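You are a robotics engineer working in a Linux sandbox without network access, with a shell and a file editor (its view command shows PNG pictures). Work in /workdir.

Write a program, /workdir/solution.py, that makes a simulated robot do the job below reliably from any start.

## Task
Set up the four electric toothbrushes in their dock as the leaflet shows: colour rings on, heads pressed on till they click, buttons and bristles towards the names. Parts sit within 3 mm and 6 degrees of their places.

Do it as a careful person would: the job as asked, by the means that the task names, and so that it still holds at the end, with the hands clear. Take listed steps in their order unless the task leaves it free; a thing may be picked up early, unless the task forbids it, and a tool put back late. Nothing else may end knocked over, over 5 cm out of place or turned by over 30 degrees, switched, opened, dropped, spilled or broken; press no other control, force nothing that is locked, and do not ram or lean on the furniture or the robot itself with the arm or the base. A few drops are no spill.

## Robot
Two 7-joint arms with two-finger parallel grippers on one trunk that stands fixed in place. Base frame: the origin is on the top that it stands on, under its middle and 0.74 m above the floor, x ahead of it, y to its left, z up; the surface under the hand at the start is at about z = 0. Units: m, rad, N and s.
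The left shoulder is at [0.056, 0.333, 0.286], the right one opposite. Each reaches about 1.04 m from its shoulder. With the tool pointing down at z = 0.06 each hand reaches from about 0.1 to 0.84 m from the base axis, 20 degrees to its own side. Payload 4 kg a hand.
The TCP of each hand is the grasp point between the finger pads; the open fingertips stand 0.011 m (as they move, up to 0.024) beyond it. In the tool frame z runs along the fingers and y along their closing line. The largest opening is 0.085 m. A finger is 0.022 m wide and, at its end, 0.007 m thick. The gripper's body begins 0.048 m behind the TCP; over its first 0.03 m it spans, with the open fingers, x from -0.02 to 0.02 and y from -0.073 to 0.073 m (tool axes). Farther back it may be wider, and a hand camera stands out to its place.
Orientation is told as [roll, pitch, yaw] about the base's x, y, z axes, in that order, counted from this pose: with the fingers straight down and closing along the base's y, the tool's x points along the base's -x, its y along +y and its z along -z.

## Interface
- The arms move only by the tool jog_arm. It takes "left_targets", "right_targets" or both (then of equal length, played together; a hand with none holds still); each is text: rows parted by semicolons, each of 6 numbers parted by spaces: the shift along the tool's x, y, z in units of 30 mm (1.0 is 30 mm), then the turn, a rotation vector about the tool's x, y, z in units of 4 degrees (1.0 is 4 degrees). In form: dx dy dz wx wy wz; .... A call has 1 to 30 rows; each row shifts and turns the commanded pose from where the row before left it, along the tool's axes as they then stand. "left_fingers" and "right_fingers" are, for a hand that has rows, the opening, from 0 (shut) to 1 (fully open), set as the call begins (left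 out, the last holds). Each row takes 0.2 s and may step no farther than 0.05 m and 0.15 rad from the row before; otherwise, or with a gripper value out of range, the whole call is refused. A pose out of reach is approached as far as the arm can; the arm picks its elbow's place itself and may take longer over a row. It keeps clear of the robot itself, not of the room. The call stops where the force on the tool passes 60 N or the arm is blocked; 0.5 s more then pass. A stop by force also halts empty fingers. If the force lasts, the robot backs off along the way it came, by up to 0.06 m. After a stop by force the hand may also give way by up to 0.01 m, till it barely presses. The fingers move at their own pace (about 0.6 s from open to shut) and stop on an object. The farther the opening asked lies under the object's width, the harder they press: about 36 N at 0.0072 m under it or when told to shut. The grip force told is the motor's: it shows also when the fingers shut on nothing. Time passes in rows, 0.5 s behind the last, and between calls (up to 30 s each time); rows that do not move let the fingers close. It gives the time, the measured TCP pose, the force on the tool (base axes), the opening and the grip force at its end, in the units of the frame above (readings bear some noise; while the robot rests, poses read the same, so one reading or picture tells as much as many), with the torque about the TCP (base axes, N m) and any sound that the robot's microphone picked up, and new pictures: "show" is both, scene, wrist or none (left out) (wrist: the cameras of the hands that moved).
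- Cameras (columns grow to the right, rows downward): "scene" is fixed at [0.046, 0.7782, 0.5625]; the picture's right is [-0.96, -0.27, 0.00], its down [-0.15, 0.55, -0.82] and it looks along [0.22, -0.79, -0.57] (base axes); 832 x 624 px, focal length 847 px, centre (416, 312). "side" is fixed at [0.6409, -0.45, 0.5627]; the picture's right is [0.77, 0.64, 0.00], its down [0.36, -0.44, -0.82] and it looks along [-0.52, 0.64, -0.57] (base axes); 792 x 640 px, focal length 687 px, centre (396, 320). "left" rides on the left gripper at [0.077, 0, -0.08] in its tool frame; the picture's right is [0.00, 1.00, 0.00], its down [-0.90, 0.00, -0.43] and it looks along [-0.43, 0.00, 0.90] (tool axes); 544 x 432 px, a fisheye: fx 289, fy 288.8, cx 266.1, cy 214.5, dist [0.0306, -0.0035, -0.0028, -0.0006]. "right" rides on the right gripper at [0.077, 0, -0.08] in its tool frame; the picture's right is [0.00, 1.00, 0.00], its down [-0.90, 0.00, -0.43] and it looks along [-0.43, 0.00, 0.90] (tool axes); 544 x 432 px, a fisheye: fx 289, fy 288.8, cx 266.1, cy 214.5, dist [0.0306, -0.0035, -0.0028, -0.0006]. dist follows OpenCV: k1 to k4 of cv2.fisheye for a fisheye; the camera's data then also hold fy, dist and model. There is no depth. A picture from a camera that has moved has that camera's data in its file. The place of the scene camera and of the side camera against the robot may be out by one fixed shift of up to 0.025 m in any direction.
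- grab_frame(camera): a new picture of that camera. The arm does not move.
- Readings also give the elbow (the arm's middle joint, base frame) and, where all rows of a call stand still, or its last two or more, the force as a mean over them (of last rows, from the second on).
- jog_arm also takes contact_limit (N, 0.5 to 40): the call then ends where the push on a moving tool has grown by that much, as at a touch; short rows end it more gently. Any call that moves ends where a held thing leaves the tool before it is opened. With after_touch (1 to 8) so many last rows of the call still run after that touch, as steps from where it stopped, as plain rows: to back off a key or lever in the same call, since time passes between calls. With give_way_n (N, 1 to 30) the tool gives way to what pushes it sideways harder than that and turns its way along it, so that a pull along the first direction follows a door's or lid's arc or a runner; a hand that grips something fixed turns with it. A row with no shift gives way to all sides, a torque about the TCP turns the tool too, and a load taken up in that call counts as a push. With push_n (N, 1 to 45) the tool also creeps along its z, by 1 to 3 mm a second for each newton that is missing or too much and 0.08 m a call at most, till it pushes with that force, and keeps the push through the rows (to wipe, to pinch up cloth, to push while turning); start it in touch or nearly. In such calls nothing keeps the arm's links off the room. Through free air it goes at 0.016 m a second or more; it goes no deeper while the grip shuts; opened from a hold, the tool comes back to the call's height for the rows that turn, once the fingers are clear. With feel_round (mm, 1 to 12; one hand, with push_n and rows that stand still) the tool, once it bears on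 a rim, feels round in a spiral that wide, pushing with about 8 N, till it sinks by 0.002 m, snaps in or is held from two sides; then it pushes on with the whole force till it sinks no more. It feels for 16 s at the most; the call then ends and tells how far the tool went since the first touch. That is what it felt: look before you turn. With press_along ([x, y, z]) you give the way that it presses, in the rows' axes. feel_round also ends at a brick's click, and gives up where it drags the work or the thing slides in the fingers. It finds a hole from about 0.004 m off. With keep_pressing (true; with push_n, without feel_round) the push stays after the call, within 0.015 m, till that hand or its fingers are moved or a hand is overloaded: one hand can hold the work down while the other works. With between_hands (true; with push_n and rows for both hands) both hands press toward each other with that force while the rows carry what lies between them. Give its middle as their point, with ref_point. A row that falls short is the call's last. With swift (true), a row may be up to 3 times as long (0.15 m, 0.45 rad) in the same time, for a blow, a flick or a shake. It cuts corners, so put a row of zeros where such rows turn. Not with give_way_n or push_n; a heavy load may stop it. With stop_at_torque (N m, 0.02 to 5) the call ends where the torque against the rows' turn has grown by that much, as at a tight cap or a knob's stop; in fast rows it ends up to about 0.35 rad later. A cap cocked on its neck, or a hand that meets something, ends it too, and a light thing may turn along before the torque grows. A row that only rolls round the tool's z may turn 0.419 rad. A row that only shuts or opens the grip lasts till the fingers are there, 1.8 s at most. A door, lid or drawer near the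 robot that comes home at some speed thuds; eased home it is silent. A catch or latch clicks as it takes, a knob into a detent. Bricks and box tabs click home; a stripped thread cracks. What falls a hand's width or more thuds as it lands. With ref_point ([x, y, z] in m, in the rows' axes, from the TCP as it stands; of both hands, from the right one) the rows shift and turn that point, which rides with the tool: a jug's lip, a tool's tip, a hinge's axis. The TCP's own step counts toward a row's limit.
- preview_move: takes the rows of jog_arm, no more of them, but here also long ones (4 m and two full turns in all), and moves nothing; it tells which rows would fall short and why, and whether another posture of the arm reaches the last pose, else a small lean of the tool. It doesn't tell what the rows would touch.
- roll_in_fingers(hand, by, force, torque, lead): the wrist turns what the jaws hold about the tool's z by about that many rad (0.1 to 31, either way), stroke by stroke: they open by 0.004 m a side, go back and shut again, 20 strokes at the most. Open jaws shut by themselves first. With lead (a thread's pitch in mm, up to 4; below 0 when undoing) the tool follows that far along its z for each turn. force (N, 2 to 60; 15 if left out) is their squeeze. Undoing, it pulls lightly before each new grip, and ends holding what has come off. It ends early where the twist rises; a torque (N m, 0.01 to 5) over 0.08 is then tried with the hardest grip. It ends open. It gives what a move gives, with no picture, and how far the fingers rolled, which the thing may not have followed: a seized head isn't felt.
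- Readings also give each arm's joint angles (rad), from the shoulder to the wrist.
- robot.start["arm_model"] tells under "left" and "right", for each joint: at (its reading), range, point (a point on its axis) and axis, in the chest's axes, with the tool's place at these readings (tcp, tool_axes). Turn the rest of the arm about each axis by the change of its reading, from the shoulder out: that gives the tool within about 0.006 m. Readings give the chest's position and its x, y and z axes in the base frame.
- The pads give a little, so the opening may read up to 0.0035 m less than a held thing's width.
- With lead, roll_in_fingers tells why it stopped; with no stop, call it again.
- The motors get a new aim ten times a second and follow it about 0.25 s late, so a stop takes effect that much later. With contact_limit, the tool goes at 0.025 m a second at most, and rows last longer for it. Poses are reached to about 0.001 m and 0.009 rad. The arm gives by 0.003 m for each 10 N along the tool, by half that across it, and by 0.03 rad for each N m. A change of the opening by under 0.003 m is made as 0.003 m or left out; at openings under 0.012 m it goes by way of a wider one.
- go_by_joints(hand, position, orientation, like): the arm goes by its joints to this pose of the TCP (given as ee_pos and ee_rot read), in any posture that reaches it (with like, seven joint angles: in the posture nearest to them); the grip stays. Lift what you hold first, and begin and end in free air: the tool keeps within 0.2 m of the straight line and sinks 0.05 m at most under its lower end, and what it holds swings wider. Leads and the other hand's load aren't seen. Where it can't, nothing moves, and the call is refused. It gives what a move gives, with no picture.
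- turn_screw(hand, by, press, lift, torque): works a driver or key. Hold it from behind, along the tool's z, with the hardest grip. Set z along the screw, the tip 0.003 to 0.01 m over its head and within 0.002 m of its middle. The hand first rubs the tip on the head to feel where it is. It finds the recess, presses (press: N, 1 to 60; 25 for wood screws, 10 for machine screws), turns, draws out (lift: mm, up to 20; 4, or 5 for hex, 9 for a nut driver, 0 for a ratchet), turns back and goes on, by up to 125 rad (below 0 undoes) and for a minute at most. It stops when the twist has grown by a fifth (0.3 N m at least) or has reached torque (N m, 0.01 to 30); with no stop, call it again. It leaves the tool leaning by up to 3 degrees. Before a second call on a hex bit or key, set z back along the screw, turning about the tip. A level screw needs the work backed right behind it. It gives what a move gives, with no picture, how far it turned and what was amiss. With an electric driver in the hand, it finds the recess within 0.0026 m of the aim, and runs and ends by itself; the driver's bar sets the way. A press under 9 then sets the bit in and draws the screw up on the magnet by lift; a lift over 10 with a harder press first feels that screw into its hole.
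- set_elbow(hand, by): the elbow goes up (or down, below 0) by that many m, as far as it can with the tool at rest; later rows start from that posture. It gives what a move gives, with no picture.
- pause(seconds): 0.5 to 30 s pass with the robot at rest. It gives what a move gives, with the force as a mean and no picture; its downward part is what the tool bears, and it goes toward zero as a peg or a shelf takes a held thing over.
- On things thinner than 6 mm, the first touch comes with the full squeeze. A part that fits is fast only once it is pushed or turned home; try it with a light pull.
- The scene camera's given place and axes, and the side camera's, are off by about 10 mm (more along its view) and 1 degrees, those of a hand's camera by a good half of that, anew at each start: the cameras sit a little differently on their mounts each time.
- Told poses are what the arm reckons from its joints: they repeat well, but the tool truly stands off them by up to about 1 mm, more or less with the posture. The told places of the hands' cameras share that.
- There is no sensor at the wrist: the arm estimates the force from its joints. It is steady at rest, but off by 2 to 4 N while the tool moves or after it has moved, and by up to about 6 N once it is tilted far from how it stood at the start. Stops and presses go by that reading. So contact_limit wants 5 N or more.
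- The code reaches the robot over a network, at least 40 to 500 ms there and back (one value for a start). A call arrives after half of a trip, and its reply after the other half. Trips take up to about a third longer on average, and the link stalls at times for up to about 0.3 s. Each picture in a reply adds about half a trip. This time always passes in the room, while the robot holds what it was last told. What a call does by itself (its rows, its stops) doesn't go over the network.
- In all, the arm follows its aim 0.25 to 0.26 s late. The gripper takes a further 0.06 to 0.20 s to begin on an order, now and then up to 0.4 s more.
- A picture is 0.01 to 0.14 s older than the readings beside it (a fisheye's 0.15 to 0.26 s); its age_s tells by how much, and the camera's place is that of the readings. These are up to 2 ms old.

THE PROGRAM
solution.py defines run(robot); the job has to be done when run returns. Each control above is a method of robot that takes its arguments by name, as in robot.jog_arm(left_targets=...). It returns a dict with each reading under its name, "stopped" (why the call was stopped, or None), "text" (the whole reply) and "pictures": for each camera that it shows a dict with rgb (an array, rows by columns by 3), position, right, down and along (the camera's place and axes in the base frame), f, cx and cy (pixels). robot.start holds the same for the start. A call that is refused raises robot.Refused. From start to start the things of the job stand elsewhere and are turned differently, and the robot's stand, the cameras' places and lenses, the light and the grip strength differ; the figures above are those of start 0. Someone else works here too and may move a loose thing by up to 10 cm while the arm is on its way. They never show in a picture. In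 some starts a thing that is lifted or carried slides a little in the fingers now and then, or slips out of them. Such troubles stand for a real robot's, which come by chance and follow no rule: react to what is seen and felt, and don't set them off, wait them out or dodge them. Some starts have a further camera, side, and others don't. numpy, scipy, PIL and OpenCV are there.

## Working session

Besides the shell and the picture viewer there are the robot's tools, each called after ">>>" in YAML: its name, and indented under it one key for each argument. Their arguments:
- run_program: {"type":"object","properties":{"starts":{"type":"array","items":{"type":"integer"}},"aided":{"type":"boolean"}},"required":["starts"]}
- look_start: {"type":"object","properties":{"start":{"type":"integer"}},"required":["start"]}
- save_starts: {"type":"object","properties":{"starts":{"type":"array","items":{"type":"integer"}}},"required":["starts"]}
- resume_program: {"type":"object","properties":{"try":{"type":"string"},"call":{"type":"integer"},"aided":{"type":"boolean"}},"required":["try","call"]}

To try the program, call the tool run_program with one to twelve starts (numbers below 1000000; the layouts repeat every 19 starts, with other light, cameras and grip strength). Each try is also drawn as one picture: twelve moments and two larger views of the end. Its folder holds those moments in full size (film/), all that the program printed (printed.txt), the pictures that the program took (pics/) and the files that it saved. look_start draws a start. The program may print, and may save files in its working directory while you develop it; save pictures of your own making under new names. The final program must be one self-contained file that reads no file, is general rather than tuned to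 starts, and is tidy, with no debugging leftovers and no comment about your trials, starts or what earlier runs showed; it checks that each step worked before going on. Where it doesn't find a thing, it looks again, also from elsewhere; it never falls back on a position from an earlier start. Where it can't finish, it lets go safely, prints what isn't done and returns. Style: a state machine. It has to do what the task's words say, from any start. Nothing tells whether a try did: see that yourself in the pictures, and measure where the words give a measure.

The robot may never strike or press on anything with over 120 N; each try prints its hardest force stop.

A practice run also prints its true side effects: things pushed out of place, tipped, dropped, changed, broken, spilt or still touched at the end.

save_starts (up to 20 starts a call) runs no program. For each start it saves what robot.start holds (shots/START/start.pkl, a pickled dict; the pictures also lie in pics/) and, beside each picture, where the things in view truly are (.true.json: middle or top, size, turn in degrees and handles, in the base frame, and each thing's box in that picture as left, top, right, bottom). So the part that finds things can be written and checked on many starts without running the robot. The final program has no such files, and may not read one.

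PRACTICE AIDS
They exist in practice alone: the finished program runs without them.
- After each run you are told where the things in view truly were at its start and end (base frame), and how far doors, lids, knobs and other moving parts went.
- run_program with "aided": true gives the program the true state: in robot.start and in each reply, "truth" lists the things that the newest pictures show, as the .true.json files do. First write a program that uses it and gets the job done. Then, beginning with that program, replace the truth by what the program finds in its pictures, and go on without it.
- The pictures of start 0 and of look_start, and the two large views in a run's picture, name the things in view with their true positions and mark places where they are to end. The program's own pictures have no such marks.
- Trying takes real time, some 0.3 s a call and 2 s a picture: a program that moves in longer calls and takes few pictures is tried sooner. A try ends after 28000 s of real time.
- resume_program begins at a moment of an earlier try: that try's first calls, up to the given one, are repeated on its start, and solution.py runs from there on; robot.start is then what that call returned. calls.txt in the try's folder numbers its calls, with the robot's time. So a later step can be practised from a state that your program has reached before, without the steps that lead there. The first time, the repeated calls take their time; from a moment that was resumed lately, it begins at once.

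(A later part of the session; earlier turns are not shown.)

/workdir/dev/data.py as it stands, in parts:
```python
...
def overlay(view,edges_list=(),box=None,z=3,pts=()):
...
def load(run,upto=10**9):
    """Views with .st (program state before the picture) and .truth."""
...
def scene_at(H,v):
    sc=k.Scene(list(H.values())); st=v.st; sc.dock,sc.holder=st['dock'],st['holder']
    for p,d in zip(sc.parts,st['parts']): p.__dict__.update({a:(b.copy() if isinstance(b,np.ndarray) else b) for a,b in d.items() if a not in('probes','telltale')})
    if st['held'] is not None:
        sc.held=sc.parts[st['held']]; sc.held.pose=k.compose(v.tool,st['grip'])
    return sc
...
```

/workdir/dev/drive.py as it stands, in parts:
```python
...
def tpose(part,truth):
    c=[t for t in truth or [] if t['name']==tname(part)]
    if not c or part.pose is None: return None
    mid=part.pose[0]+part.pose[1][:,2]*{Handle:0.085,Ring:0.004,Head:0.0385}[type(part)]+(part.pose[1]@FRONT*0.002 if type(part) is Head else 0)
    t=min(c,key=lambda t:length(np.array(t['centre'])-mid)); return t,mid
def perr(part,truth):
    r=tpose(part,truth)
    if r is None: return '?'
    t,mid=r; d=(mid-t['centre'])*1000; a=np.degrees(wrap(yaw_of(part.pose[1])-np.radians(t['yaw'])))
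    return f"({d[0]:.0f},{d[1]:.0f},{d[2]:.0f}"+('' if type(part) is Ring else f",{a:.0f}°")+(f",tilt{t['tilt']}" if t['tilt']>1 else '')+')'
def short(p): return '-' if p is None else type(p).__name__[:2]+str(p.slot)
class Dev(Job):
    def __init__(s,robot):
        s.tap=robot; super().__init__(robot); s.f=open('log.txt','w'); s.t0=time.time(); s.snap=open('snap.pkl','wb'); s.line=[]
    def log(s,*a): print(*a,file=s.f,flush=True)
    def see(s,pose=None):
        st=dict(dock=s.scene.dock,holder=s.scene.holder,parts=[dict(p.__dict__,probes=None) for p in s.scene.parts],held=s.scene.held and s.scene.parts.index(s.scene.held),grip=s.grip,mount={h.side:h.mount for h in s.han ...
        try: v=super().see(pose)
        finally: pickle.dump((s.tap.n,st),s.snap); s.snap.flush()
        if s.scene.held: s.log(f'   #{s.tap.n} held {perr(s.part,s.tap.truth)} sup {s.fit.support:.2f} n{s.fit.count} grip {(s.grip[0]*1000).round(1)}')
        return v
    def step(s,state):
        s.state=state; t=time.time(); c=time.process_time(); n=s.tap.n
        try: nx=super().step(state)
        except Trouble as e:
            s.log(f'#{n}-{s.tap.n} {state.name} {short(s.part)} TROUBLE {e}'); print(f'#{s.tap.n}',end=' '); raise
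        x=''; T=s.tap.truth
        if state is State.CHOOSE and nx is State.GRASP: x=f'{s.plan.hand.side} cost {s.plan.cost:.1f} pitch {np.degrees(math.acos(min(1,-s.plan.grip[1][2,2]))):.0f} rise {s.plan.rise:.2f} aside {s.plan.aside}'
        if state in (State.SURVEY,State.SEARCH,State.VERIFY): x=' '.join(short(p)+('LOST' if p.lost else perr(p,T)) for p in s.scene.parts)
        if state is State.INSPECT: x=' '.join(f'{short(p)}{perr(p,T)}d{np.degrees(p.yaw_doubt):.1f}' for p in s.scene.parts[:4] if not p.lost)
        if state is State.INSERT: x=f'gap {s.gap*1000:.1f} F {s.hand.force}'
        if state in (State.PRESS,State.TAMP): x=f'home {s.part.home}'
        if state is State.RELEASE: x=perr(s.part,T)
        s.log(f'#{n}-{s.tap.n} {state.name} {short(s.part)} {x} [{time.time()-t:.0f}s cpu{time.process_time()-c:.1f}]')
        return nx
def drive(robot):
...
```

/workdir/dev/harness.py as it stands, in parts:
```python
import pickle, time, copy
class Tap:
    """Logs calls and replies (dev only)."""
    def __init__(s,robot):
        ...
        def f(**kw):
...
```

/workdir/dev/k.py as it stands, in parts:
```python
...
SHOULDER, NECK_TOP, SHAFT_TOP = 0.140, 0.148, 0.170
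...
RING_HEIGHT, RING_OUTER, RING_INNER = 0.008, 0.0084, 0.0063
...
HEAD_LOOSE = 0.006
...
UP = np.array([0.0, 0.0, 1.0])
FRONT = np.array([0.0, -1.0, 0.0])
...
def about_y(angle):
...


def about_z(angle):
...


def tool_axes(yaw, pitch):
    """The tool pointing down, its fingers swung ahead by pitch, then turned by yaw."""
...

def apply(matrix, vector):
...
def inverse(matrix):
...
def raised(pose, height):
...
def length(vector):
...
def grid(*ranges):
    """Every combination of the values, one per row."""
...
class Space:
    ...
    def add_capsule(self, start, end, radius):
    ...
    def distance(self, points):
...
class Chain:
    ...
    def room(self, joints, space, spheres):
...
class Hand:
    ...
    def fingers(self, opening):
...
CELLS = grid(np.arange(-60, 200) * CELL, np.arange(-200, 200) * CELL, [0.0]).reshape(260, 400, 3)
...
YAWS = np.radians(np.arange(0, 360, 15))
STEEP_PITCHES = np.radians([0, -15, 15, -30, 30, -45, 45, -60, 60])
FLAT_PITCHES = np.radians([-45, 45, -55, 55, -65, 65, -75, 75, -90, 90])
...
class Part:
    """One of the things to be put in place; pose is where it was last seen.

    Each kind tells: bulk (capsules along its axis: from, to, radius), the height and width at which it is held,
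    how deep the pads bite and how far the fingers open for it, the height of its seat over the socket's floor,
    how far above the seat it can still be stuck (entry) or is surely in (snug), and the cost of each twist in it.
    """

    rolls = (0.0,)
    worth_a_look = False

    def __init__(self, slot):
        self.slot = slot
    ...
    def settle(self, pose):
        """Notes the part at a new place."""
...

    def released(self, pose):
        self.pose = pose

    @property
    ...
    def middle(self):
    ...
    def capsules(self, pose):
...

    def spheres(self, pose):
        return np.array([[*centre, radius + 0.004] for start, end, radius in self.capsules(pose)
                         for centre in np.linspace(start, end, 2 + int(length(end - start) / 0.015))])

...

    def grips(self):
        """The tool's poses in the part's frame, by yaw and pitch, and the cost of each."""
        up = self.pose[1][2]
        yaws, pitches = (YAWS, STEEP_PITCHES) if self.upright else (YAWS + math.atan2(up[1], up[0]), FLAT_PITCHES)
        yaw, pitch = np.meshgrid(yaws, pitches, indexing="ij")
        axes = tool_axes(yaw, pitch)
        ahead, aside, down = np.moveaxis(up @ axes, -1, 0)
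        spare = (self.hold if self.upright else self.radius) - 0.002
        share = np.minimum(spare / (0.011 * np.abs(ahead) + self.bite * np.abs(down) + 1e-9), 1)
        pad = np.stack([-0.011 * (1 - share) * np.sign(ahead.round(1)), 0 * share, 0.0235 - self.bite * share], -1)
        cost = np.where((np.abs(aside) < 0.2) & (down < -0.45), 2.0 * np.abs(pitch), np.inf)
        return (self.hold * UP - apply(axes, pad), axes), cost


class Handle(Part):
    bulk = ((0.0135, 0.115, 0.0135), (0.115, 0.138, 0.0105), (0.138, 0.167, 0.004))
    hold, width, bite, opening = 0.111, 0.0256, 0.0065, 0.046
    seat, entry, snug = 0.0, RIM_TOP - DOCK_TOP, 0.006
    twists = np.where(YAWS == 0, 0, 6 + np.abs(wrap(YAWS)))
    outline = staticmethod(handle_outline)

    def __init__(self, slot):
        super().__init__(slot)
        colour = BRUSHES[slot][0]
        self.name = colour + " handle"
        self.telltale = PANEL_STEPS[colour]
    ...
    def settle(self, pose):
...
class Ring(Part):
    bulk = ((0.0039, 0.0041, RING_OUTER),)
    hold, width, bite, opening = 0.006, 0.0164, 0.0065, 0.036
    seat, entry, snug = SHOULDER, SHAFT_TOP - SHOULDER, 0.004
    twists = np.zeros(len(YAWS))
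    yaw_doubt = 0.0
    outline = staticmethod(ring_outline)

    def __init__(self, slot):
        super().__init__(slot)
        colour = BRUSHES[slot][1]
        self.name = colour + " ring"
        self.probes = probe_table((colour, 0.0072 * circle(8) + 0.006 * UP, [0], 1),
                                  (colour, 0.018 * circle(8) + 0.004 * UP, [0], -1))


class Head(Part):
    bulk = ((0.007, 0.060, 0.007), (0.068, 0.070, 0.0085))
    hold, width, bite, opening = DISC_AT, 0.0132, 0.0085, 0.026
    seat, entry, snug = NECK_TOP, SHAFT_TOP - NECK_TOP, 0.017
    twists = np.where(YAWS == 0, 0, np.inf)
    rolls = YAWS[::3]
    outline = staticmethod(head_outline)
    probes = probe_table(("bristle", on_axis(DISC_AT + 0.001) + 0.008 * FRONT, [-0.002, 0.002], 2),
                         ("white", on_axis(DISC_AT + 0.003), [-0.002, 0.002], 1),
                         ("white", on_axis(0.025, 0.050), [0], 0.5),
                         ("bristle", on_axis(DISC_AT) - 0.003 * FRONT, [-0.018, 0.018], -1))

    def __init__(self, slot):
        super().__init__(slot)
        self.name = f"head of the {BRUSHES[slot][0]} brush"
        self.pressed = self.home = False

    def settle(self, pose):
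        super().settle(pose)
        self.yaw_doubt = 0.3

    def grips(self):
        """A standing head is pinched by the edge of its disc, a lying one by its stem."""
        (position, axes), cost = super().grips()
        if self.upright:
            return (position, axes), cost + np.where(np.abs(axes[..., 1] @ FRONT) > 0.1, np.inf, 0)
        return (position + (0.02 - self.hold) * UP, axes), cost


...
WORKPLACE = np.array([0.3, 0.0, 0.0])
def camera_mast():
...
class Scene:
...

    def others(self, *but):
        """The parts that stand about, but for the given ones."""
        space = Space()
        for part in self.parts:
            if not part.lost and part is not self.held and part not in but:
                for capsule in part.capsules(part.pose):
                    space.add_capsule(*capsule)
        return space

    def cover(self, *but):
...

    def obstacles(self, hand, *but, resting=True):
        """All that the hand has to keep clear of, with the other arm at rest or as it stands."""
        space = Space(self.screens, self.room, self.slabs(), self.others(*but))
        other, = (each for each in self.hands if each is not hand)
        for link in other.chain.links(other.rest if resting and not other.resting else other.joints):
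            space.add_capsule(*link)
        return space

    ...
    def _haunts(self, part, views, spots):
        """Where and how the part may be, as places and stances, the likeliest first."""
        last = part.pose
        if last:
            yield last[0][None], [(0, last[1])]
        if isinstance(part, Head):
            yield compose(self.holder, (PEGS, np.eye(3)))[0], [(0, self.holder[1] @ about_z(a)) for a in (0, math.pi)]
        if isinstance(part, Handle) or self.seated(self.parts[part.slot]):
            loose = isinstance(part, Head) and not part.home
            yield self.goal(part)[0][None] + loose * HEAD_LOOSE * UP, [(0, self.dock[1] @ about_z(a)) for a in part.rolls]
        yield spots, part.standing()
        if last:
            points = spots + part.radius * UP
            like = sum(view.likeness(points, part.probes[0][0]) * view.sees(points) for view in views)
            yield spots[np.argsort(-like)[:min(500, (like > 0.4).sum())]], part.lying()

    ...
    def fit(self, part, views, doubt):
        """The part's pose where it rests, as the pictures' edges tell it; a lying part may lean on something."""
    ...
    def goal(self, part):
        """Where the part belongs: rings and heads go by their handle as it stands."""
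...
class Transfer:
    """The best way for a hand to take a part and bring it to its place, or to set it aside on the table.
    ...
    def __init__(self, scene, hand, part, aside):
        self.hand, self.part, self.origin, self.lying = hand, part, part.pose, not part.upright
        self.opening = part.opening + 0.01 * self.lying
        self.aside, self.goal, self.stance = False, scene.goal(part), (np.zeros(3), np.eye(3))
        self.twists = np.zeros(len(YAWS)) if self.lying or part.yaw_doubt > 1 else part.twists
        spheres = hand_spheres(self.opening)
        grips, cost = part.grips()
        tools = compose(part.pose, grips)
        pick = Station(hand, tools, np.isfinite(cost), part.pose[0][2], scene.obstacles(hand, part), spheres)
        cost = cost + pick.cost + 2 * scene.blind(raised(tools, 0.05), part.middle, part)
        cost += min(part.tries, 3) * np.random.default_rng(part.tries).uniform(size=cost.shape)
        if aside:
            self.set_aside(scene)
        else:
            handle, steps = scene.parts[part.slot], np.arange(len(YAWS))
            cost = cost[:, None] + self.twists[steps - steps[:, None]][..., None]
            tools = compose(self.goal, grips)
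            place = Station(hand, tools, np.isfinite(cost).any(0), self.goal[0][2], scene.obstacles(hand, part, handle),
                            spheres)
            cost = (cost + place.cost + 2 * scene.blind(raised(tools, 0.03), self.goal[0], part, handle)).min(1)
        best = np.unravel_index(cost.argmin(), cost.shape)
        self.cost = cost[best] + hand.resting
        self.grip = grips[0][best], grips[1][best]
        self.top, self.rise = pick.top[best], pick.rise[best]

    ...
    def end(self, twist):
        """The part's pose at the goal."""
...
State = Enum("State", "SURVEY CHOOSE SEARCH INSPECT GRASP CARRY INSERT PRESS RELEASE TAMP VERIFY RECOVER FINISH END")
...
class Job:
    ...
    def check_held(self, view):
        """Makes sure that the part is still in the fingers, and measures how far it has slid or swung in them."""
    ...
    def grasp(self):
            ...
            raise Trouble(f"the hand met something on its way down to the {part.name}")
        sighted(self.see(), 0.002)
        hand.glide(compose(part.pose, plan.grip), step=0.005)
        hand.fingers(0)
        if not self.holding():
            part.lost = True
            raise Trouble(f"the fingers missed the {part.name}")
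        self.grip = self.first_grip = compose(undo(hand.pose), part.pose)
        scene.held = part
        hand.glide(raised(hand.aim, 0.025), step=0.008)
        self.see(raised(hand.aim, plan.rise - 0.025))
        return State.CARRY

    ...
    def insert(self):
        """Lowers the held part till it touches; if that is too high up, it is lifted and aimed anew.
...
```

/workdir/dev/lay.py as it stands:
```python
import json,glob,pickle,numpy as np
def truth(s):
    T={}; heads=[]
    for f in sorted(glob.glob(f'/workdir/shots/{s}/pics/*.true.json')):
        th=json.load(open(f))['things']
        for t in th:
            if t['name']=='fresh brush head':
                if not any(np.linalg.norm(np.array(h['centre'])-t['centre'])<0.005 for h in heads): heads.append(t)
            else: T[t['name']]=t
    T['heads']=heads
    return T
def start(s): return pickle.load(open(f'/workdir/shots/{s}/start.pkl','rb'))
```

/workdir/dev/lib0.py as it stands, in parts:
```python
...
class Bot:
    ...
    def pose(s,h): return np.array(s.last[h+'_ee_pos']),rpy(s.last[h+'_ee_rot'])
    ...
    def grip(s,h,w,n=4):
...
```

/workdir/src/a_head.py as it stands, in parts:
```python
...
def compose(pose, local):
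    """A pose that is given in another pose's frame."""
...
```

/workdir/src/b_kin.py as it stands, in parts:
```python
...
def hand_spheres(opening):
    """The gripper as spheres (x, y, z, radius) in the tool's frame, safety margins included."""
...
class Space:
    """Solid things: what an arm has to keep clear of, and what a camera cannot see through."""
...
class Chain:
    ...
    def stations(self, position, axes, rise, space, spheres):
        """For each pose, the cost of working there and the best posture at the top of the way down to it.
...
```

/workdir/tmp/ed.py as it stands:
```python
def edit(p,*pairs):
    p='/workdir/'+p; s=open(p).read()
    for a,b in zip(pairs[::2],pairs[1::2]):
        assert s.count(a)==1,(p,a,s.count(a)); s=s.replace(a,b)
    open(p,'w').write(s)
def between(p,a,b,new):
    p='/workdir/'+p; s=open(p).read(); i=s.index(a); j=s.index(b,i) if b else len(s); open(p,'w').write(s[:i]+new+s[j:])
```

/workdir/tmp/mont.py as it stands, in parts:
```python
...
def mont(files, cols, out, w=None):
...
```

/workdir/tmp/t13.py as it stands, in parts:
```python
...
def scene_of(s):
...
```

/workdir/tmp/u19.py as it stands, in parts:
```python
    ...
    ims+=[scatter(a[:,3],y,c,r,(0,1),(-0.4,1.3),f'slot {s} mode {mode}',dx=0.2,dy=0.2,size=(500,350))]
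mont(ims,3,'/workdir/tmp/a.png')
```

```bash
cd /workdir; python - <<'E'
import sys; sys.path.insert(0,'tmp')
from ed import *
edit('src/g_parts.py','''    def released(self, pose):
        self.pose = pose
''','''    def gripped(self):
        """Notes that the fingers have shut on the part."""

    def released(self, pose):
        self.pose = pose
''','''        self.yaw_doubt = 0.3

''','''        self.yaw_doubt = 0.3

    def gripped(self):
        self.pressed = self.home = False

    def released(self, pose):
        self.pose = raised(pose, HEAD_LOOSE * (not self.pressed and pose[0][2] > SHOULDER))

''')
edit('src/i_job.py','''        scene.held = part
        hand.glide''','''        scene.held = part
        part.gripped()
        hand.glide''')
edit('src/h_scene.py','yield last[0][None], [(0, last[1])]','yield last[0][None], [(0, last[1] @ about_z(a)) for a in part.rolls]')
E
cat src/*.py > dev/k.py; cd tmp; cat > u21.py <<'E'
from t13 import *
rng=np.random.default_rng(int(sys.argv[1])); res={}
for s in range(int(sys.argv[1]),19,2):
    sc,turned=scene_of(s); sc.table=(length(CELLS-WORKPLACE)<0.6)&(sc.room.fields[0](CELLS)>0.01)
    for i,p in enumerate(sc.parts):
        home=p.pose
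        for rep in range(1):
            for _ in range(100):
                c=(home[0]+(sc.goal(p)[0]-home[0])*rng.choice([0,rng.uniform(),1]))*(1,1,0)+rng.normal(0,0.08,3)*(1,1,0)
                ax=about_z(rng.uniform(0,6.3))@about_y(math.pi/2)@about_z(rng.uniform(0,6.3)); P=(c+p.radius*UP-0.75*p.hold*ax[:,2],ax)
                sp=p.spheres(P)
                if (sc.obstacles(sc.hands[0],p).distance(sp[:,:3])-sp[:,3]+0.004).min()>0 and sc.obstacles(sc.hands[1],p).distance(sp[:,:3]).min()>0.01 and c[0]>0: break
            p.settle(P)
            if i<4: p.yaw_doubt=math.inf
            b=min((Transfer(sc,h,p,False) for h in sc.hands),key=lambda x:x.cost); r='direct'
            if math.isinf(b.cost):
                b=min((Transfer(sc,h,p,True) for h in sc.hands),key=lambda x:x.cost); r='aside' if b.cost<99 else 'none'
                print(s,i,r,c.round(2),'dir %.0f'%np.degrees(np.arctan2(ax[1,2],ax[0,2])),'clear %.3f'%sc.obstacles(sc.hands[0],p).distance(p.middle[None])[0])
            res.setdefault((i//4,r),[]).append((b.cost,np.degrees(math.acos(min(1,-b.grip[1][2,2])))))
        p.settle(sc.goal(p))
for k_,v in sorted(res.items()): v=np.array(v); print(k_,len(v),np.percentile(v[:,0],[50,90]).round(1) if k_[1]!='none' else '',np.unique(v[:,1].round(),return_counts=True))
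E
export OPENBLAS_NUM_THREADS=1; (python u21.py 0 > o1.txt 2>&1 &) ; python u21.py 1 > o2.txt 2>&1; sleep 15; cat o1.txt o2.txt
```

```text
0 2 none [0.1  0.48 0.  ] dir -17 clear 0.253
0 3 none [0.26 0.32 0.  ] dir -11 clear 0.059
0 5 none [0.18 0.13 0.  ] dir 10 clear 0.032
0 11 none [ 0.12 -0.28  0.  ] dir -80 clear 0.041
2 2 aside [ 0.18 -0.19  0.  ] dir -68 clear 0.086
2 5 aside [ 0.21 -0.32  0.  ] dir -91 clear 0.079
2 9 aside [ 0.6  -0.43  0.  ] dir -109 clear 0.066
4 0 none [0.12 0.38 0.  ] dir -9 clear 0.130
4 5 none [ 0.14 -0.09  0.  ] dir 29 clear 0.027
6 0 none [ 0.07 -0.11  0.  ] dir 166 clear 0.051
6 2 none [ 0.16 -0.29  0.  ] dir -53 clear 0.052
6 3 aside [ 0.17 -0.08  0.  ] dir 155 clear 0.100
6 5 none [ 0.16 -0.32  0.  ] dir -60 clear 0.054
6 7 none [ 0.48 -0.18  0.  ] dir 66 clear 0.030
6 9 none [ 0.19 -0.28  0.  ] dir -95 clear 0.015
8 0 none [ 0.1 -0.2  0. ] dir -46 clear 0.072
8 2 aside [ 0.21 -0.36  0.  ] dir 165 clear 0.088
8 3 aside [ 0.1  -0.05  0.  ] dir -83 clear 0.044
8 5 none [ 0.4 -0.2  0. ] dir -84 clear 0.019
8 7 none [ 0.46 -0.06  0.  ] dir 31 clear 0.013
8 9 none [ 0.13 -0.23  0.  ] dir 59 clear 0.047
8 10 aside [ 0.3  -0.28  0.  ] dir 134 clear 0.055
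8 11 none [ 0.68 -0.17  0.  ] dir -21 clear 0.047
10 4 none [0.27 0.11 0.  ] dir 55 clear 0.018
10 6 aside [ 0.18 -0.09  0.  ] dir 22 clear 0.052
10 7 none [ 0.27 -0.03  0.  ] dir -50 clear 0.015
12 3 aside [0.16 0.03 0.  ] dir 133 clear 0.097
12 4 none [ 0.61 -0.27  0.  ] dir 135 clear 0.029
12 5 aside [ 0.22 -0.23  0.  ] dir 15 clear 0.073
12 6 none [ 0.37 -0.27  0.  ] dir 135 clear 0.032
12 7 none [ 0.63 -0.17  0.  ] dir 10 clear 0.035
12 10 none [ 0.49 -0.    0.  ] dir -26 clear 0.056
14 2 none [ 0.16 -0.36  0.  ] dir 90 clear 0.068
14 3 aside [ 0.15 -0.1   0.  ] dir -88 clear 0.093
14 4 none [ 0.48 -0.31  0.  ] dir 166 clear 0.017
14 10 aside [ 0.72 -0.58  0.  ] dir 42 clear 0.131
16 0 none [0.29 0.45 0.  ] dir -152 clear 0.148
16 1 aside [0.2  0.32 0.  ] dir 126 clear 0.070
16 4 none [0.1  0.13 0.  ] dir -55 clear 0.034
16 5 none [0.09 0.03 0.  ] dir 131 clear 0.044
16 8 none [0.11 0.16 0.  ] dir 86 clear 0.023
16 11 none [ 0.4  -0.19  0.  ] dir 158 clear 0.077
18 0 none [ 0.17 -0.18  0.  ] dir 111 clear 0.050
18 1 none [ 0.18 -0.21  0.  ] dir -56 clear 0.074
18 5 none [ 0.32 -0.37  0.  ] dir -122 clear 0.077
(0, 'aside') 7 [3.8 7.7] (array([75., 90.]), array([1, 6]))
(0, 'direct') 23 [4.9 8.6] (array([45., 55., 65., 75., 90.]), array([4, 5, 6, 3, 5]))
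(0, 'none') 10  (array([45.]), array([10]))
(1, 'aside') 3 [3.4 4.2] (array([65., 90.]), array([1, 2]))
(1, 'direct') 22 [4.3 5.8] (array([45., 55., 65., 75., 90.]), array([4, 5, 2, 5, 6]))
(1, 'none') 15  (array([45.]), array([15]))
(2, 'aside') 3 [4.1 5.4] (array([75., 90.]), array([2, 1]))
(2, 'direct') 30 [3.9 7.4] (array([45., 55., 65., 75., 90.]), array([9, 5, 7, 6, 3]))
(2, 'none') 7  (array([45.]), array([7]))
1 5 none [0.16 0.08 0.  ] dir 136 clear 0.021
1 6 aside [ 0.07 -0.24  0.  ] dir 113 clear 0.043
3 1 none [0.16 0.04 0.  ] dir -72 clear 0.046
3 2 none [ 0.2  -0.07  0.  ] dir -18 clear 0.026
3 6 none [0.18 0.02 0.  ] dir -62 clear 0.021
3 8 none [ 0.23 -0.28  0.  ] dir 77 clear 0.035
3 10 none [ 0.13 -0.22  0.  ] dir -138 clear 0.035
5 2 none [0.15 0.61 0.  ] dir -102 clear 0.146
5 3 none [0.34 0.29 0.  ] dir 98 clear 0.024
5 4 none [0.24 0.34 0.  ] dir 104 clear 0.014
5 7 none [0.26 0.17 0.  ] dir 147 clear 0.013
7 2 none [0.21 0.38 0.  ] dir 103 clear 0.035
7 3 none [0.09 0.43 0.  ] dir -49 clear 0.225
7 5 none [ 0.18 -0.11  0.  ] dir -89 clear 0.044
7 6 none [0.42 0.19 0.  ] dir 123 clear 0.034
7 7 none [0.16 0.13 0.  ] dir -9 clear 0.019
7 8 aside [ 0.2  -0.11  0.  ] dir -64 clear 0.034
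9 2 none [0.17 0.12 0.  ] dir 42 clear 0.072
9 6 none [ 0.44 -0.01  0.  ] dir -133 clear 0.019
11 0 none [0.07 0.19 0.  ] dir 115 clear 0.073
11 1 aside [0.32 0.16 0.  ] dir 150 clear 0.055
11 2 none [0.24 0.1  0.  ] dir -61 clear 0.045
11 4 none [ 0.15 -0.25  0.  ] dir 166 clear 0.023
11 8 none [ 0.39 -0.17  0.  ] dir 156 clear 0.050
11 9 none [ 0.14 -0.01  0.  ] dir 147 clear 0.021
11 11 none [0.02 0.08 0.  ] dir 24 clear 0.031
13 5 aside [ 0.19 -0.14  0.  ] dir -161 clear 0.037
13 7 none [ 0.41 -0.04  0.  ] dir -32 clear 0.010
13 10 none [0.11 0.03 0.  ] dir -166 clear 0.047
15 0 aside [0.47 0.32 0.  ] dir 149 clear 0.034
17 0 none [ 0.19 -0.18  0.  ] dir -81 clear 0.028
17 2 none [ 0.18 -0.07  0.  ] dir -158 clear 0.065
17 4 aside [ 0.16 -0.25  0.  ] dir 70 clear 0.076
17 6 none [ 0.53 -0.34  0.  ] dir -177 clear 0.035
17 11 none [ 0.35 -0.3   0.  ] dir 112 clear 0.022
(0, 'aside') 2 [3.5 3.6] (array([90.]), array([2]))
(0, 'direct') 23 [ 4.1 10. ] (array([45., 55., 65., 75., 90.]), array([9, 4, 2, 4, 4]))
(0, 'none') 11  (array([45.]), array([11]))
(1, 'aside') 3 [3.6 4.8] (array([65., 75.]), array([2, 1]))
(1, 'direct') 22 [4.4 7.1] (array([45., 55., 65., 75., 90.]), array([8, 3, 1, 3, 7]))
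(1, 'none') 11  (array([45.]), array([11]))
(2, 'aside') 1 [4. 4.] (array([90.]), array([1]))
(2, 'direct') 28 [5.  7.8] (array([45., 55., 65., 75., 90.]), array([ 4,  4,  4, 10,  6]))
(2, 'none') 7  (array([45.]), array([7]))
```

```bash
cd /workdir/tmp; cat > u22.py <<'E'
from t13 import *
sc,_=scene_of(0); sc.dock=sc.holder=None; sc.screens=camera_mast(); sc.room=Space()
for p in sc.parts: p.lost=True
h=sc.hands[0]; print(h.chain.low,h.chain.high,h.chain.upper,h.chain.fore,h.chain.hand,h.chain.shoulder)
p=sc.parts[0]
for margin in (0.28,0.1):
  k.JOINT_MARGIN=margin
  xs=np.arange(-0.05,0.41,0.05); ys=np.arange(0.0,0.66,0.05)
  print('margin',margin,'   y',*['%3d'%(y*100) for y in ys])
  for x in xs[::-1]:
    row=[]
    for y in ys:
        ok=0
        for d in np.arange(0,6.2,math.pi/4):
            ax=about_z(d)@about_y(math.pi/2); p.settle((np.array([x,y,0.0135])-p.hold*ax[:,2],ax)); g,c=p.grips(); t=compose(p.pose,g); m=np.isfinite(c)
            ok+=any(np.isfinite(h.chain.stations(t[0][m],t[1][m],LEAST_RISE,sc.obstacles(h,p),hand_spheres(0.056))[0]).any() for h in sc.hands)
        row.append(ok)
    print('x %5.2f       '%x,*['%3d'%r for r in row])
E
time python u22.py; python - <<'E'
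import sys; sys.path[:0]=['/workdir/dev']
import lay,numpy as np
for s in range(19):
    T=lay.truth(s); print(s,[tuple((np.array(t['centre'][:2])*100).round().astype(int).tolist()) for n,t in T.items() if 'handle' in n],'dock',T['toothbrush dock']['centre'][:2])
E
```

```text
[-3.05433 -2.19911 -3.05433  0.03491 -3.05433 -2.04204 -3.05433] [3.05433 2.19911 3.05433 2.53073 3.05433 2.04204 3.05433] 0.42085663501963616 0.31428269611590554 0.30950033828615964 [0.0599 0.33   0.2858]
margin 0.28    y   0   5  10  15  20  25  30  35  40  45  50  55  60  65
x  0.40          8   8   8   8   8   8   8   8   8   8   8   8   8   8
x  0.35          8   8   8   8   8   8   8   7   6   6   8   8   8   8
x  0.30          8   8   8   8   8   8   8   7   6   6   6   8   8   8
x  0.25          8   8   8   8   8   8   8   8   6   5   6   6   8   8
x  0.20          8   8   8   8   8   8   8   8   5   5   5   5   5   8
x  0.15          8   8   8   8   8   7   3   2   3   4   5   4   4   8
x  0.10          1   3   8   8   8   3   0   0   0   2   4   4   5   8
x  0.05          0   0   7   8   8   2   0   0   0   2   5   4   5   8
x  0.00          0   1   6   8   8   3   1   0   1   3   4   4   4   8
x -0.05          0   0   6   8   8   4   3   3   3   5   4   4   4   8
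margin 0.1    y   0   5  10  15  20  25  30  35  40  45  50  55  60  65
x  0.40          8   8   8   8   8   8   8   8   8   8   8   8   8   8
x  0.35          8   8   8   8   8   8   8   8   8   8   8   8   8   8
x  0.30          8   8   8   8   8   8   8   7   6   8   8   8   8   8
x  0.25          8   8   8   8   8   8   8   8   6   6   6   8   8   8
x  0.20          8   8   8   8   8   8   8   8   5   6   6   8   8   8
x  0.15          8   8   8   8   8   7   3   3   4   5   5   4   8   8
x  0.10          1   3   8   8   8   3   0   0   0   4   5   5   8   8
x  0.05          0   0   7   8   8   2   0   0   0   4   7   5   8   8
x  0.00          0   1   6   8   8   3   1   0   2   5   4   5   8   8
x -0.05          0   0   6   8   8   5   4   3   4   6   5   5   8   8
0 [(15, 42), (33, 35), (15, 34), (38, 34)] dock [0.289, 0.225]
1 [(12, 25), (28, 27), (21, 30), (19, 41)] dock [0.18, 0.149]
2 [(33, -13), (17, -13), (26, -14), (25, -4)] dock [0.35, -0.286]
3 [(16, 31), (31, 23), (14, 20), (22, 35)] dock [0.243, 0.067]
4 [(20, 34), (32, 18), (16, 26), (23, 23)] dock [0.169, 0.035]
5 [(5, 50), (32, 32), (13, 46), (23, 49)] dock [0.191, 0.235]
6 [(7, -20), (18, -14), (13, -20), (7, -6)] dock [0.34, -0.245]
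7 [(16, 37), (30, 35), (23, 38), (18, 32)] dock [0.249, 0.211]
8 [(4, -11), (25, -4), (12, -26), (10, -5)] dock [0.291, -0.187]
9 [(11, 14), (33, 15), (11, 8), (22, 20)] dock [0.318, -0.093]
10 [(30, 36), (26, 29), (15, 31), (14, 40)] dock [0.208, 0.109]
11 [(8, 21), (28, 18), (20, 21), (28, 26)] dock [0.216, 0.009]
12 [(16, 5), (23, -5), (17, -16), (11, -4)] dock [0.377, -0.141]
13 [(6, 18), (20, 23), (8, 23), (19, 29)] dock [0.221, 0.035]
14 [(10, -21), (26, -12), (17, -32), (16, -18)] dock [0.385, -0.272]
15 [(24, 33), (38, 25), (20, 27), (30, 30)] dock [0.222, 0.042]
16 [(22, 39), (28, 27), (14, 28), (42, 34)] dock [0.18, 0.026]
17 [(7, -20), (23, -4), (9, -8), (15, -13)] dock [0.277, -0.238]
18 [(10, -14), (18, -12), (26, -10), (14, -6)] dock [0.363, -0.236]
real	0m22.183s
user	0m22.275s
sys	0m0.059s
```

```bash
cd /workdir; python - <<'E'
import sys; sys.path.insert(0,'tmp')
from ed import *
between('src/g_parts.py','    def grips(self):\n        """The tool','class Handle','''    def grips(self):
        """The tool's poses in the part's frame, in rows by yaw, and the cost of each."""
        up = self.pose[1][2]
        if self.upright:
            choices = YAWS, STEEP_PITCHES, [self.hold]
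        else:
            choices = YAWS + math.atan2(up[1], up[0]), FLAT_PITCHES, self.lying_holds
        yaw, pitch, hold = grid(*choices).T.reshape(3, len(YAWS), -1)
        axes = tool_axes(yaw, pitch)
        ahead, aside, down = np.moveaxis(up @ axes, -1, 0)
        spare = (self.hold if self.upright else self.radius) - 0.002
        share = np.minimum(spare / (0.011 * np.abs(ahead) + self.bite * np.abs(down) + 1e-9), 1)
        pad = np.stack([-0.011 * (1 - share) * np.sign(ahead.round(1)), 0 * share, 0.0235 - self.bite * share], -1)
        position = hold[..., None] * UP - apply(axes, pad)
        body = hand_spheres(self.opening)
        body = body[body[:, 2] < -0.05]
        centres = position[..., None, :] + body[:, :3] @ inverse(axes)
        clear = self.solid((np.zeros(3), np.eye(3))).distance(centres) > body[:, 3]
        usable = (np.abs(aside) < 0.2) & (down < -0.45) & clear.all(-1)
        return (position, axes), np.where(usable, 2.0 * np.abs(pitch) + (hold != hold[0, 0]), np.inf)


''')
edit('src/g_parts.py','''    def spheres(self, pose):''','''    def solid(self, pose):
        space = Space()
        for capsule in self.capsules(pose):
            space.add_capsule(*capsule)
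        return space

    def spheres(self, pose):''',
'''0.111, 0.0256, 0.0065, 0.046
''','''0.111, 0.0256, 0.0065, 0.042
    lying_holds = (0.111, 0.058, 0.015)
''','''0.006, 0.0164, 0.0065, 0.036
''','''0.006, 0.0164, 0.0065, 0.030
    lying_holds = (RING_HEIGHT / 2,)
''','''DISC_AT, 0.0132, 0.0085, 0.026
''','''DISC_AT, 0.0132, 0.0085, 0.026
    lying_holds = (0.018, 0.036)
''','''        (position, axes), cost = super().grips()
        if self.upright:
            return (position, axes), cost + np.where(np.abs(axes[..., 1] @ FRONT) > 0.1, np.inf, 0)
        return (position + (0.02 - self.hold) * UP, axes), cost
''','''        grips, cost = super().grips()
        return grips, cost + np.where(self.upright & (np.abs(grips[1][..., 1] @ FRONT) > 0.1), np.inf, 0)
''','''the height and width at which it is held,
    how deep''','''the height and width at which it is held,
    the heights to hold it at when it lies, how deep''')
between('src/h_scene.py','    def others(self','    def obstacles','''    def others(self, *but):
        """The parts that stand about, but for the given ones."""
        return Space(*(part.solid(part.pose) for part in self.parts if not part.lost and part not in (self.held, *but)))

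    def cover(self, *but):
        """The parts, held or not, that may hide the given ones."""
        return Space(*(part.solid(part.pose) for part in self.parts if not part.lost and part not in but))

''')
edit('src/h_scene.py','self.opening = part.opening + 0.01 * self.lying','self.opening = max(part.opening, 0.032 * self.lying)')
E
cat src/*.py > dev/k.py; cd tmp; sed -i 's/^        for rep in range(1):/        for rep in range(1):/; s/ax=about_z(rng.uniform(0,6.3))@about_y(math.pi\/2)@about_z(rng.uniform(0,6.3)); P=(c+p.radius\*UP-0.75\*p.hold\*ax\[:,2\],ax)/ax=about_z(rng.uniform(0,6.3))@about_y(math.pi\/2)@about_z(rng.uniform(0,6.3)); P=(c+p.radius*UP-0.75*p.hold*ax[:,2],ax) if i\/\/4!=1 else (c,np.eye(3))/; s/ and c\[0\]>0: break/ and c[0]>0 and sc.obstacles(sc.hands[0],p).distance(sp[:,:3]).min()>0.01: break/' u21.py
export OPENBLAS_NUM_THREADS=1; (python u21.py 0 > o1.txt 2>&1 &) ; python u21.py 1 > o2.txt 2>&1; sleep 25; cat o1.txt o2.txt | grep -v "aside \[" | cut -c1-110
```

```text
0 2 none [0.1  0.48 0.  ] dir -17 clear 0.253
0 11 none [ 0.12 -0.28  0.  ] dir -80 clear 0.041
4 0 none [0.12 0.38 0.  ] dir -9 clear 0.130
6 2 none [ 0.16 -0.29  0.  ] dir -53 clear 0.052
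6 9 none [ 0.19 -0.28  0.  ] dir -95 clear 0.015
8 8 none [ 0.46 -0.25  0.  ] dir -84 clear 0.021
8 11 none [ 0.68 -0.17  0.  ] dir -21 clear 0.047
10 7 none [ 0.27 -0.03  0.  ] dir -50 clear 0.017
12 7 none [ 0.63 -0.17  0.  ] dir 10 clear 0.039
12 10 none [ 0.49 -0.    0.  ] dir -26 clear 0.056
14 2 none [ 0.16 -0.36  0.  ] dir 90 clear 0.068
14 4 none [ 0.48 -0.31  0.  ] dir 166 clear 0.016
16 5 none [0.09 0.03 0.  ] dir 131 clear 0.047
16 8 none [0.11 0.16 0.  ] dir 86 clear 0.023
16 11 none [ 0.4  -0.19  0.  ] dir 158 clear 0.077
(0, 'aside') 10 [4.4 6.7] (array([75., 90.]), array([2, 8]))
(0, 'direct') 26 [4.4 8.4] (array([45., 55., 65., 75., 90.]), array([ 5, 11,  6,  1,  3]))
(0, 'none') 4  (array([45.]), array([4]))
(1, 'direct') 36 [0.9 2.2] (array([ 0., 15., 30.]), array([19, 14,  3]))
(1, 'none') 4  (array([0.]), array([4]))
(2, 'aside') 2 [4.8 5.5] (array([75., 90.]), array([1, 1]))
(2, 'direct') 31 [4.1 6.7] (array([45., 55., 65., 75., 90.]), array([9, 4, 9, 6, 3]))
(2, 'none') 7  (array([45.]), array([7]))
3 6 none [0.18 0.02 0.  ] dir -62 clear 0.020
3 8 none [ 0.23 -0.28  0.  ] dir 77 clear 0.035
5 3 none [0.34 0.29 0.  ] dir 98 clear 0.024
5 4 none [0.24 0.34 0.  ] dir 104 clear 0.014
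5 7 none [0.26 0.17 0.  ] dir 147 clear 0.012
7 2 none [0.21 0.38 0.  ] dir 103 clear 0.035
7 3 none [0.09 0.43 0.  ] dir -49 clear 0.225
9 6 none [ 0.44 -0.01  0.  ] dir -133 clear 0.017
11 9 none [ 0.14 -0.01  0.  ] dir 147 clear 0.021
11 11 none [0.02 0.08 0.  ] dir 24 clear 0.031
13 7 none [ 0.41 -0.04  0.  ] dir -32 clear 0.013
13 10 none [0.11 0.03 0.  ] dir -166 clear 0.047
17 0 none [ 0.19 -0.18  0.  ] dir -81 clear 0.028
17 8 none [ 0.2  -0.29  0.  ] dir -9 clear 0.053
17 11 none [ 0.35 -0.3   0.  ] dir 112 clear 0.022
(0, 'aside') 4 [4.2 4.6] (array([65., 90.]), array([1, 3]))
(0, 'direct') 28 [4.4 8.5] (array([45., 55., 65., 75., 90.]), array([10,  6,  6,  4,  2]))
(0, 'none') 4  (array([45.]), array([4]))
(1, 'direct') 31 [0.8 2.7] (array([ 0., 15., 30.]), array([17, 10,  4]))
(1, 'none') 5  (array([0.]), array([5]))
(2, 'aside') 1 [6.1 6.1] (array([90.]), array([1]))
(2, 'direct') 29 [5.2 7.3] (array([45., 55., 65., 75., 90.]), array([4, 3, 8, 6, 8]))
(2, 'none') 6  (array([45.]), array([6]))
```

```bash
cd /workdir; python - <<'E'
import sys; sys.path.insert(0,'tmp')
from ed import *
edit('dev/drive.py',"dict(p.__dict__,probes=None)","dict(p.__dict__,probes=None,views=None)",
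"grip=s.grip,mount","grip=s.grip,first_grip=s.first_grip,mount",
" sup {s.fit.support:.2f} n{s.fit.count} grip"," grip",
"x=f'gap {s.gap*1000:.1f} F {s.hand.force}'","x=f'gap {(compose(s.hand.pose,s.grip)[0][2]-s.plan.end(0)[0][2])*1000:.1f} F {s.hand.force}'",
"""        try: nx=super().step(state)
""","""        if s.scene.held and state in (State.CARRY,State.INSERT) and (s.scene.parts.index(s.part),state.name) in s.drops:
            s.drops.remove((s.scene.parts.index(s.part),state.name)); s.hand.fingers(s.part.width+0.008); s.hand.fingers(0); s.log(f'#{s.tap.n} SABOTAGE {short(s.part)} before {state.name}')
        try: nx=super().step(state)
""",
"s.line=[]\n","""s.line=[]
        import cfg; s.drops=cfg.drops(np.random.default_rng(int(abs(robot.start['left_ee_pos'][0]+robot.start['right_ee_pos'][1])*1e4)+cfg.SEED))
""",
"""f",tilt{t['tilt']}" if t['tilt']>1 else '')""","""f",tilt{t['tilt']}/{np.degrees(math.acos(part.pose[1][2,2])):.0f}" if t['tilt']>1 else '')""")
edit('dev/data.py',"not in('probes','telltale')","not in('probes','telltale','views')")
E
cat > dev/cfg.py <<'E'
SEED=0
def drops(rng):
    return [(int(4*k+rng.integers(4)),str(rng.choice(['CARRY','CARRY','INSERT']))) for k in range(3)]
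E
cd tmp; cat > u20.py <<'E'
from old import *
import drive
np.set_printoptions(precision=1,suppress=True,linewidth=200)
class J(Job):
    def __init__(s): pass
    def holding(s): return True
for run in sys.argv[1:]:
    H,V=load(run); last=None; o=run
    for v in V:
        i=v.st['held']
        if i is None: last=None; continue
        sc=scene_at(H,v); p=sc.parts[i]
        if last!=i:
            j=J(); j.grip=j.first_grip=v.st.get('first_grip') or v.st['grip']; j.plan=type('P',(),dict(lying=False,origin=p.pose)); o+=f'\n{drive.short(p)}'; prev=None
        j.part=p; last=i; j.check_held(v); e=drive.perr(p,v.truth); r=drive.tpose(p,v.truth)
        d=(r[1]-r[0]['centre'])*1000
        if prev is None or length(d-prev)>1.6: o+=f' #{v.n}{e}'; prev=d
    print(o)
E
time python u20.py 013_start1 013_start9 013_start2 | cut -c1-200
```

```text
013_start1
Ha0 #53(1,-1,1,4°) #58(0,-1,2,4°)
Ha1 #75(2,-1,0,-0°) #79(1,-1,1,-8°)
Ha2 #96(2,-2,1,-0°) #100(1,-0,0,-1°)
Ha3 #118(2,-2,0,0°) #121(0,-1,0,1°)
Ha1 #143(2,-1,3,-0°)
Ri0 #167(-0,-2,-1)
Ri0 #187(0,-2,1,tilt180/0)
Ha0 #208(2,-1,1,0°)
Ri1 #232(1,-3,-1) #234(2,-1,-0) #292(1,-1,1)
Ri1 #323(1,-0,0) #327(-1,-1,-4,tilt4/6)
Ri2 #355(-1,0,-1)
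Ri3 #379(-0,-1,-0) #381(1,-1,-1) #383(-0,-1,-3)
He0 #400(1,-1,0,3°) #404(2,2,-7,-11°,tilt2/4)
Ha2 #429(2,-2,1,0°)
He1 #458(2,-2,-1,-2°)
He2 #489(2,-1,-2,-2°) #491(2,-2,-0,3°)
He3 #526(-0,-0,0,-3°)
013_start9
Ha0 #45(0,0,1,1°)
Ha1 #66(0,-1,1,-1°) #68(2,-0,1,-0°)
Ha2 #87(-0,0,1,0°) #91(0,-0,-0,1°)
Ha3 #108(0,-1,1,1°) #110(2,1,1,1°)
Ri1 #195(-0,-0,-0) #215(0,1,1,tilt3/4)
Ri1 #245(0,-0,-0)
Ri2 #274(0,-1,-1) #282(-1,0,-2,tilt5/5)
Ri3 #299(1,-0,-1)
013_start2
Ha0 #40(-1,0,-2,2°)
Ha1 #61(-34,93,279,-73°,tilt91/0)
Ha2 #82(-0,-0,-1,-1°) #84(0,1,-1,-0°)
Ha3 #106(2,-1,0,1°) #111(2,-0,3,-3°)
real	0m40.081s
user	0m38.901s
sys	0m0.867s
```

```bash
cd /workdir/tmp; cat > u23.py <<'E'
from old import *
import drive
np.set_printoptions(precision=1,suppress=True,linewidth=200)
run=sys.argv[1]; ns=[int(a) for a in sys.argv[2:]]
H,V=load(run,max(ns)); last=None; ims=[]
class J(Job):
    def __init__(s): pass
    def holding(s): return True
fits=[]; F=k.Fit
def spy(*a,**kw): f=F(*a,**kw); fits.append(f); return f
k.Fit=spy
for v in V:
    i=v.st['held']
    if i is None: last=None; continue
    sc=scene_at(H,v); p=sc.parts[i]
    if last!=i: j=J(); j.grip=j.first_grip=v.st.get('first_grip') or v.st['grip']; j.plan=type('P',(),dict(lying=False,origin=p.pose))
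    j.part=p; last=i
    if v.n in ns:
        fits.clear(); j.check_held(v); b=max(fits,key=lambda f:f.strength); print(v.n,drive.perr(p,v.truth),[(f.count,int(f.strength)) for f in fits[::5]],'best',fits.index(b),b.count,int(b.strength),'of',b.shown)
        px=fits[0].edges[0].pixels; c=px.mean(0).astype(int); r=int(max(np.ptp(px,axis=0))/2+20); box=(max(c[0]-r,0),max(c[1]-r,0),c[0]+r,c[1]+r)
        ims+=[cv2.resize(overlay(v,f.edges,box=box,z=4),(370,370)) for f in (fits[0],b)]
mont(ims,4,'/workdir/tmp/a.png')
E
python u23.py 013_start1 327 383 402 404
```

```text
327 (-1,-1,-4,tilt4/6) [(27, 82), (19, 54), (23, 94)] best 13 26 108 of 43
383 (-0,-1,-3) [(20, 83), (20, 85), (18, 74)] best 4 28 99 of 44
402 (2,-2,0,1°) [(61, 278), (57, 267), (28, 112)] best 0 61 278 of 76
404 (2,2,-7,-11°,tilt2/4) [(39, 150), (33, 131), (27, 99)] best 11 44 188 of 78
```

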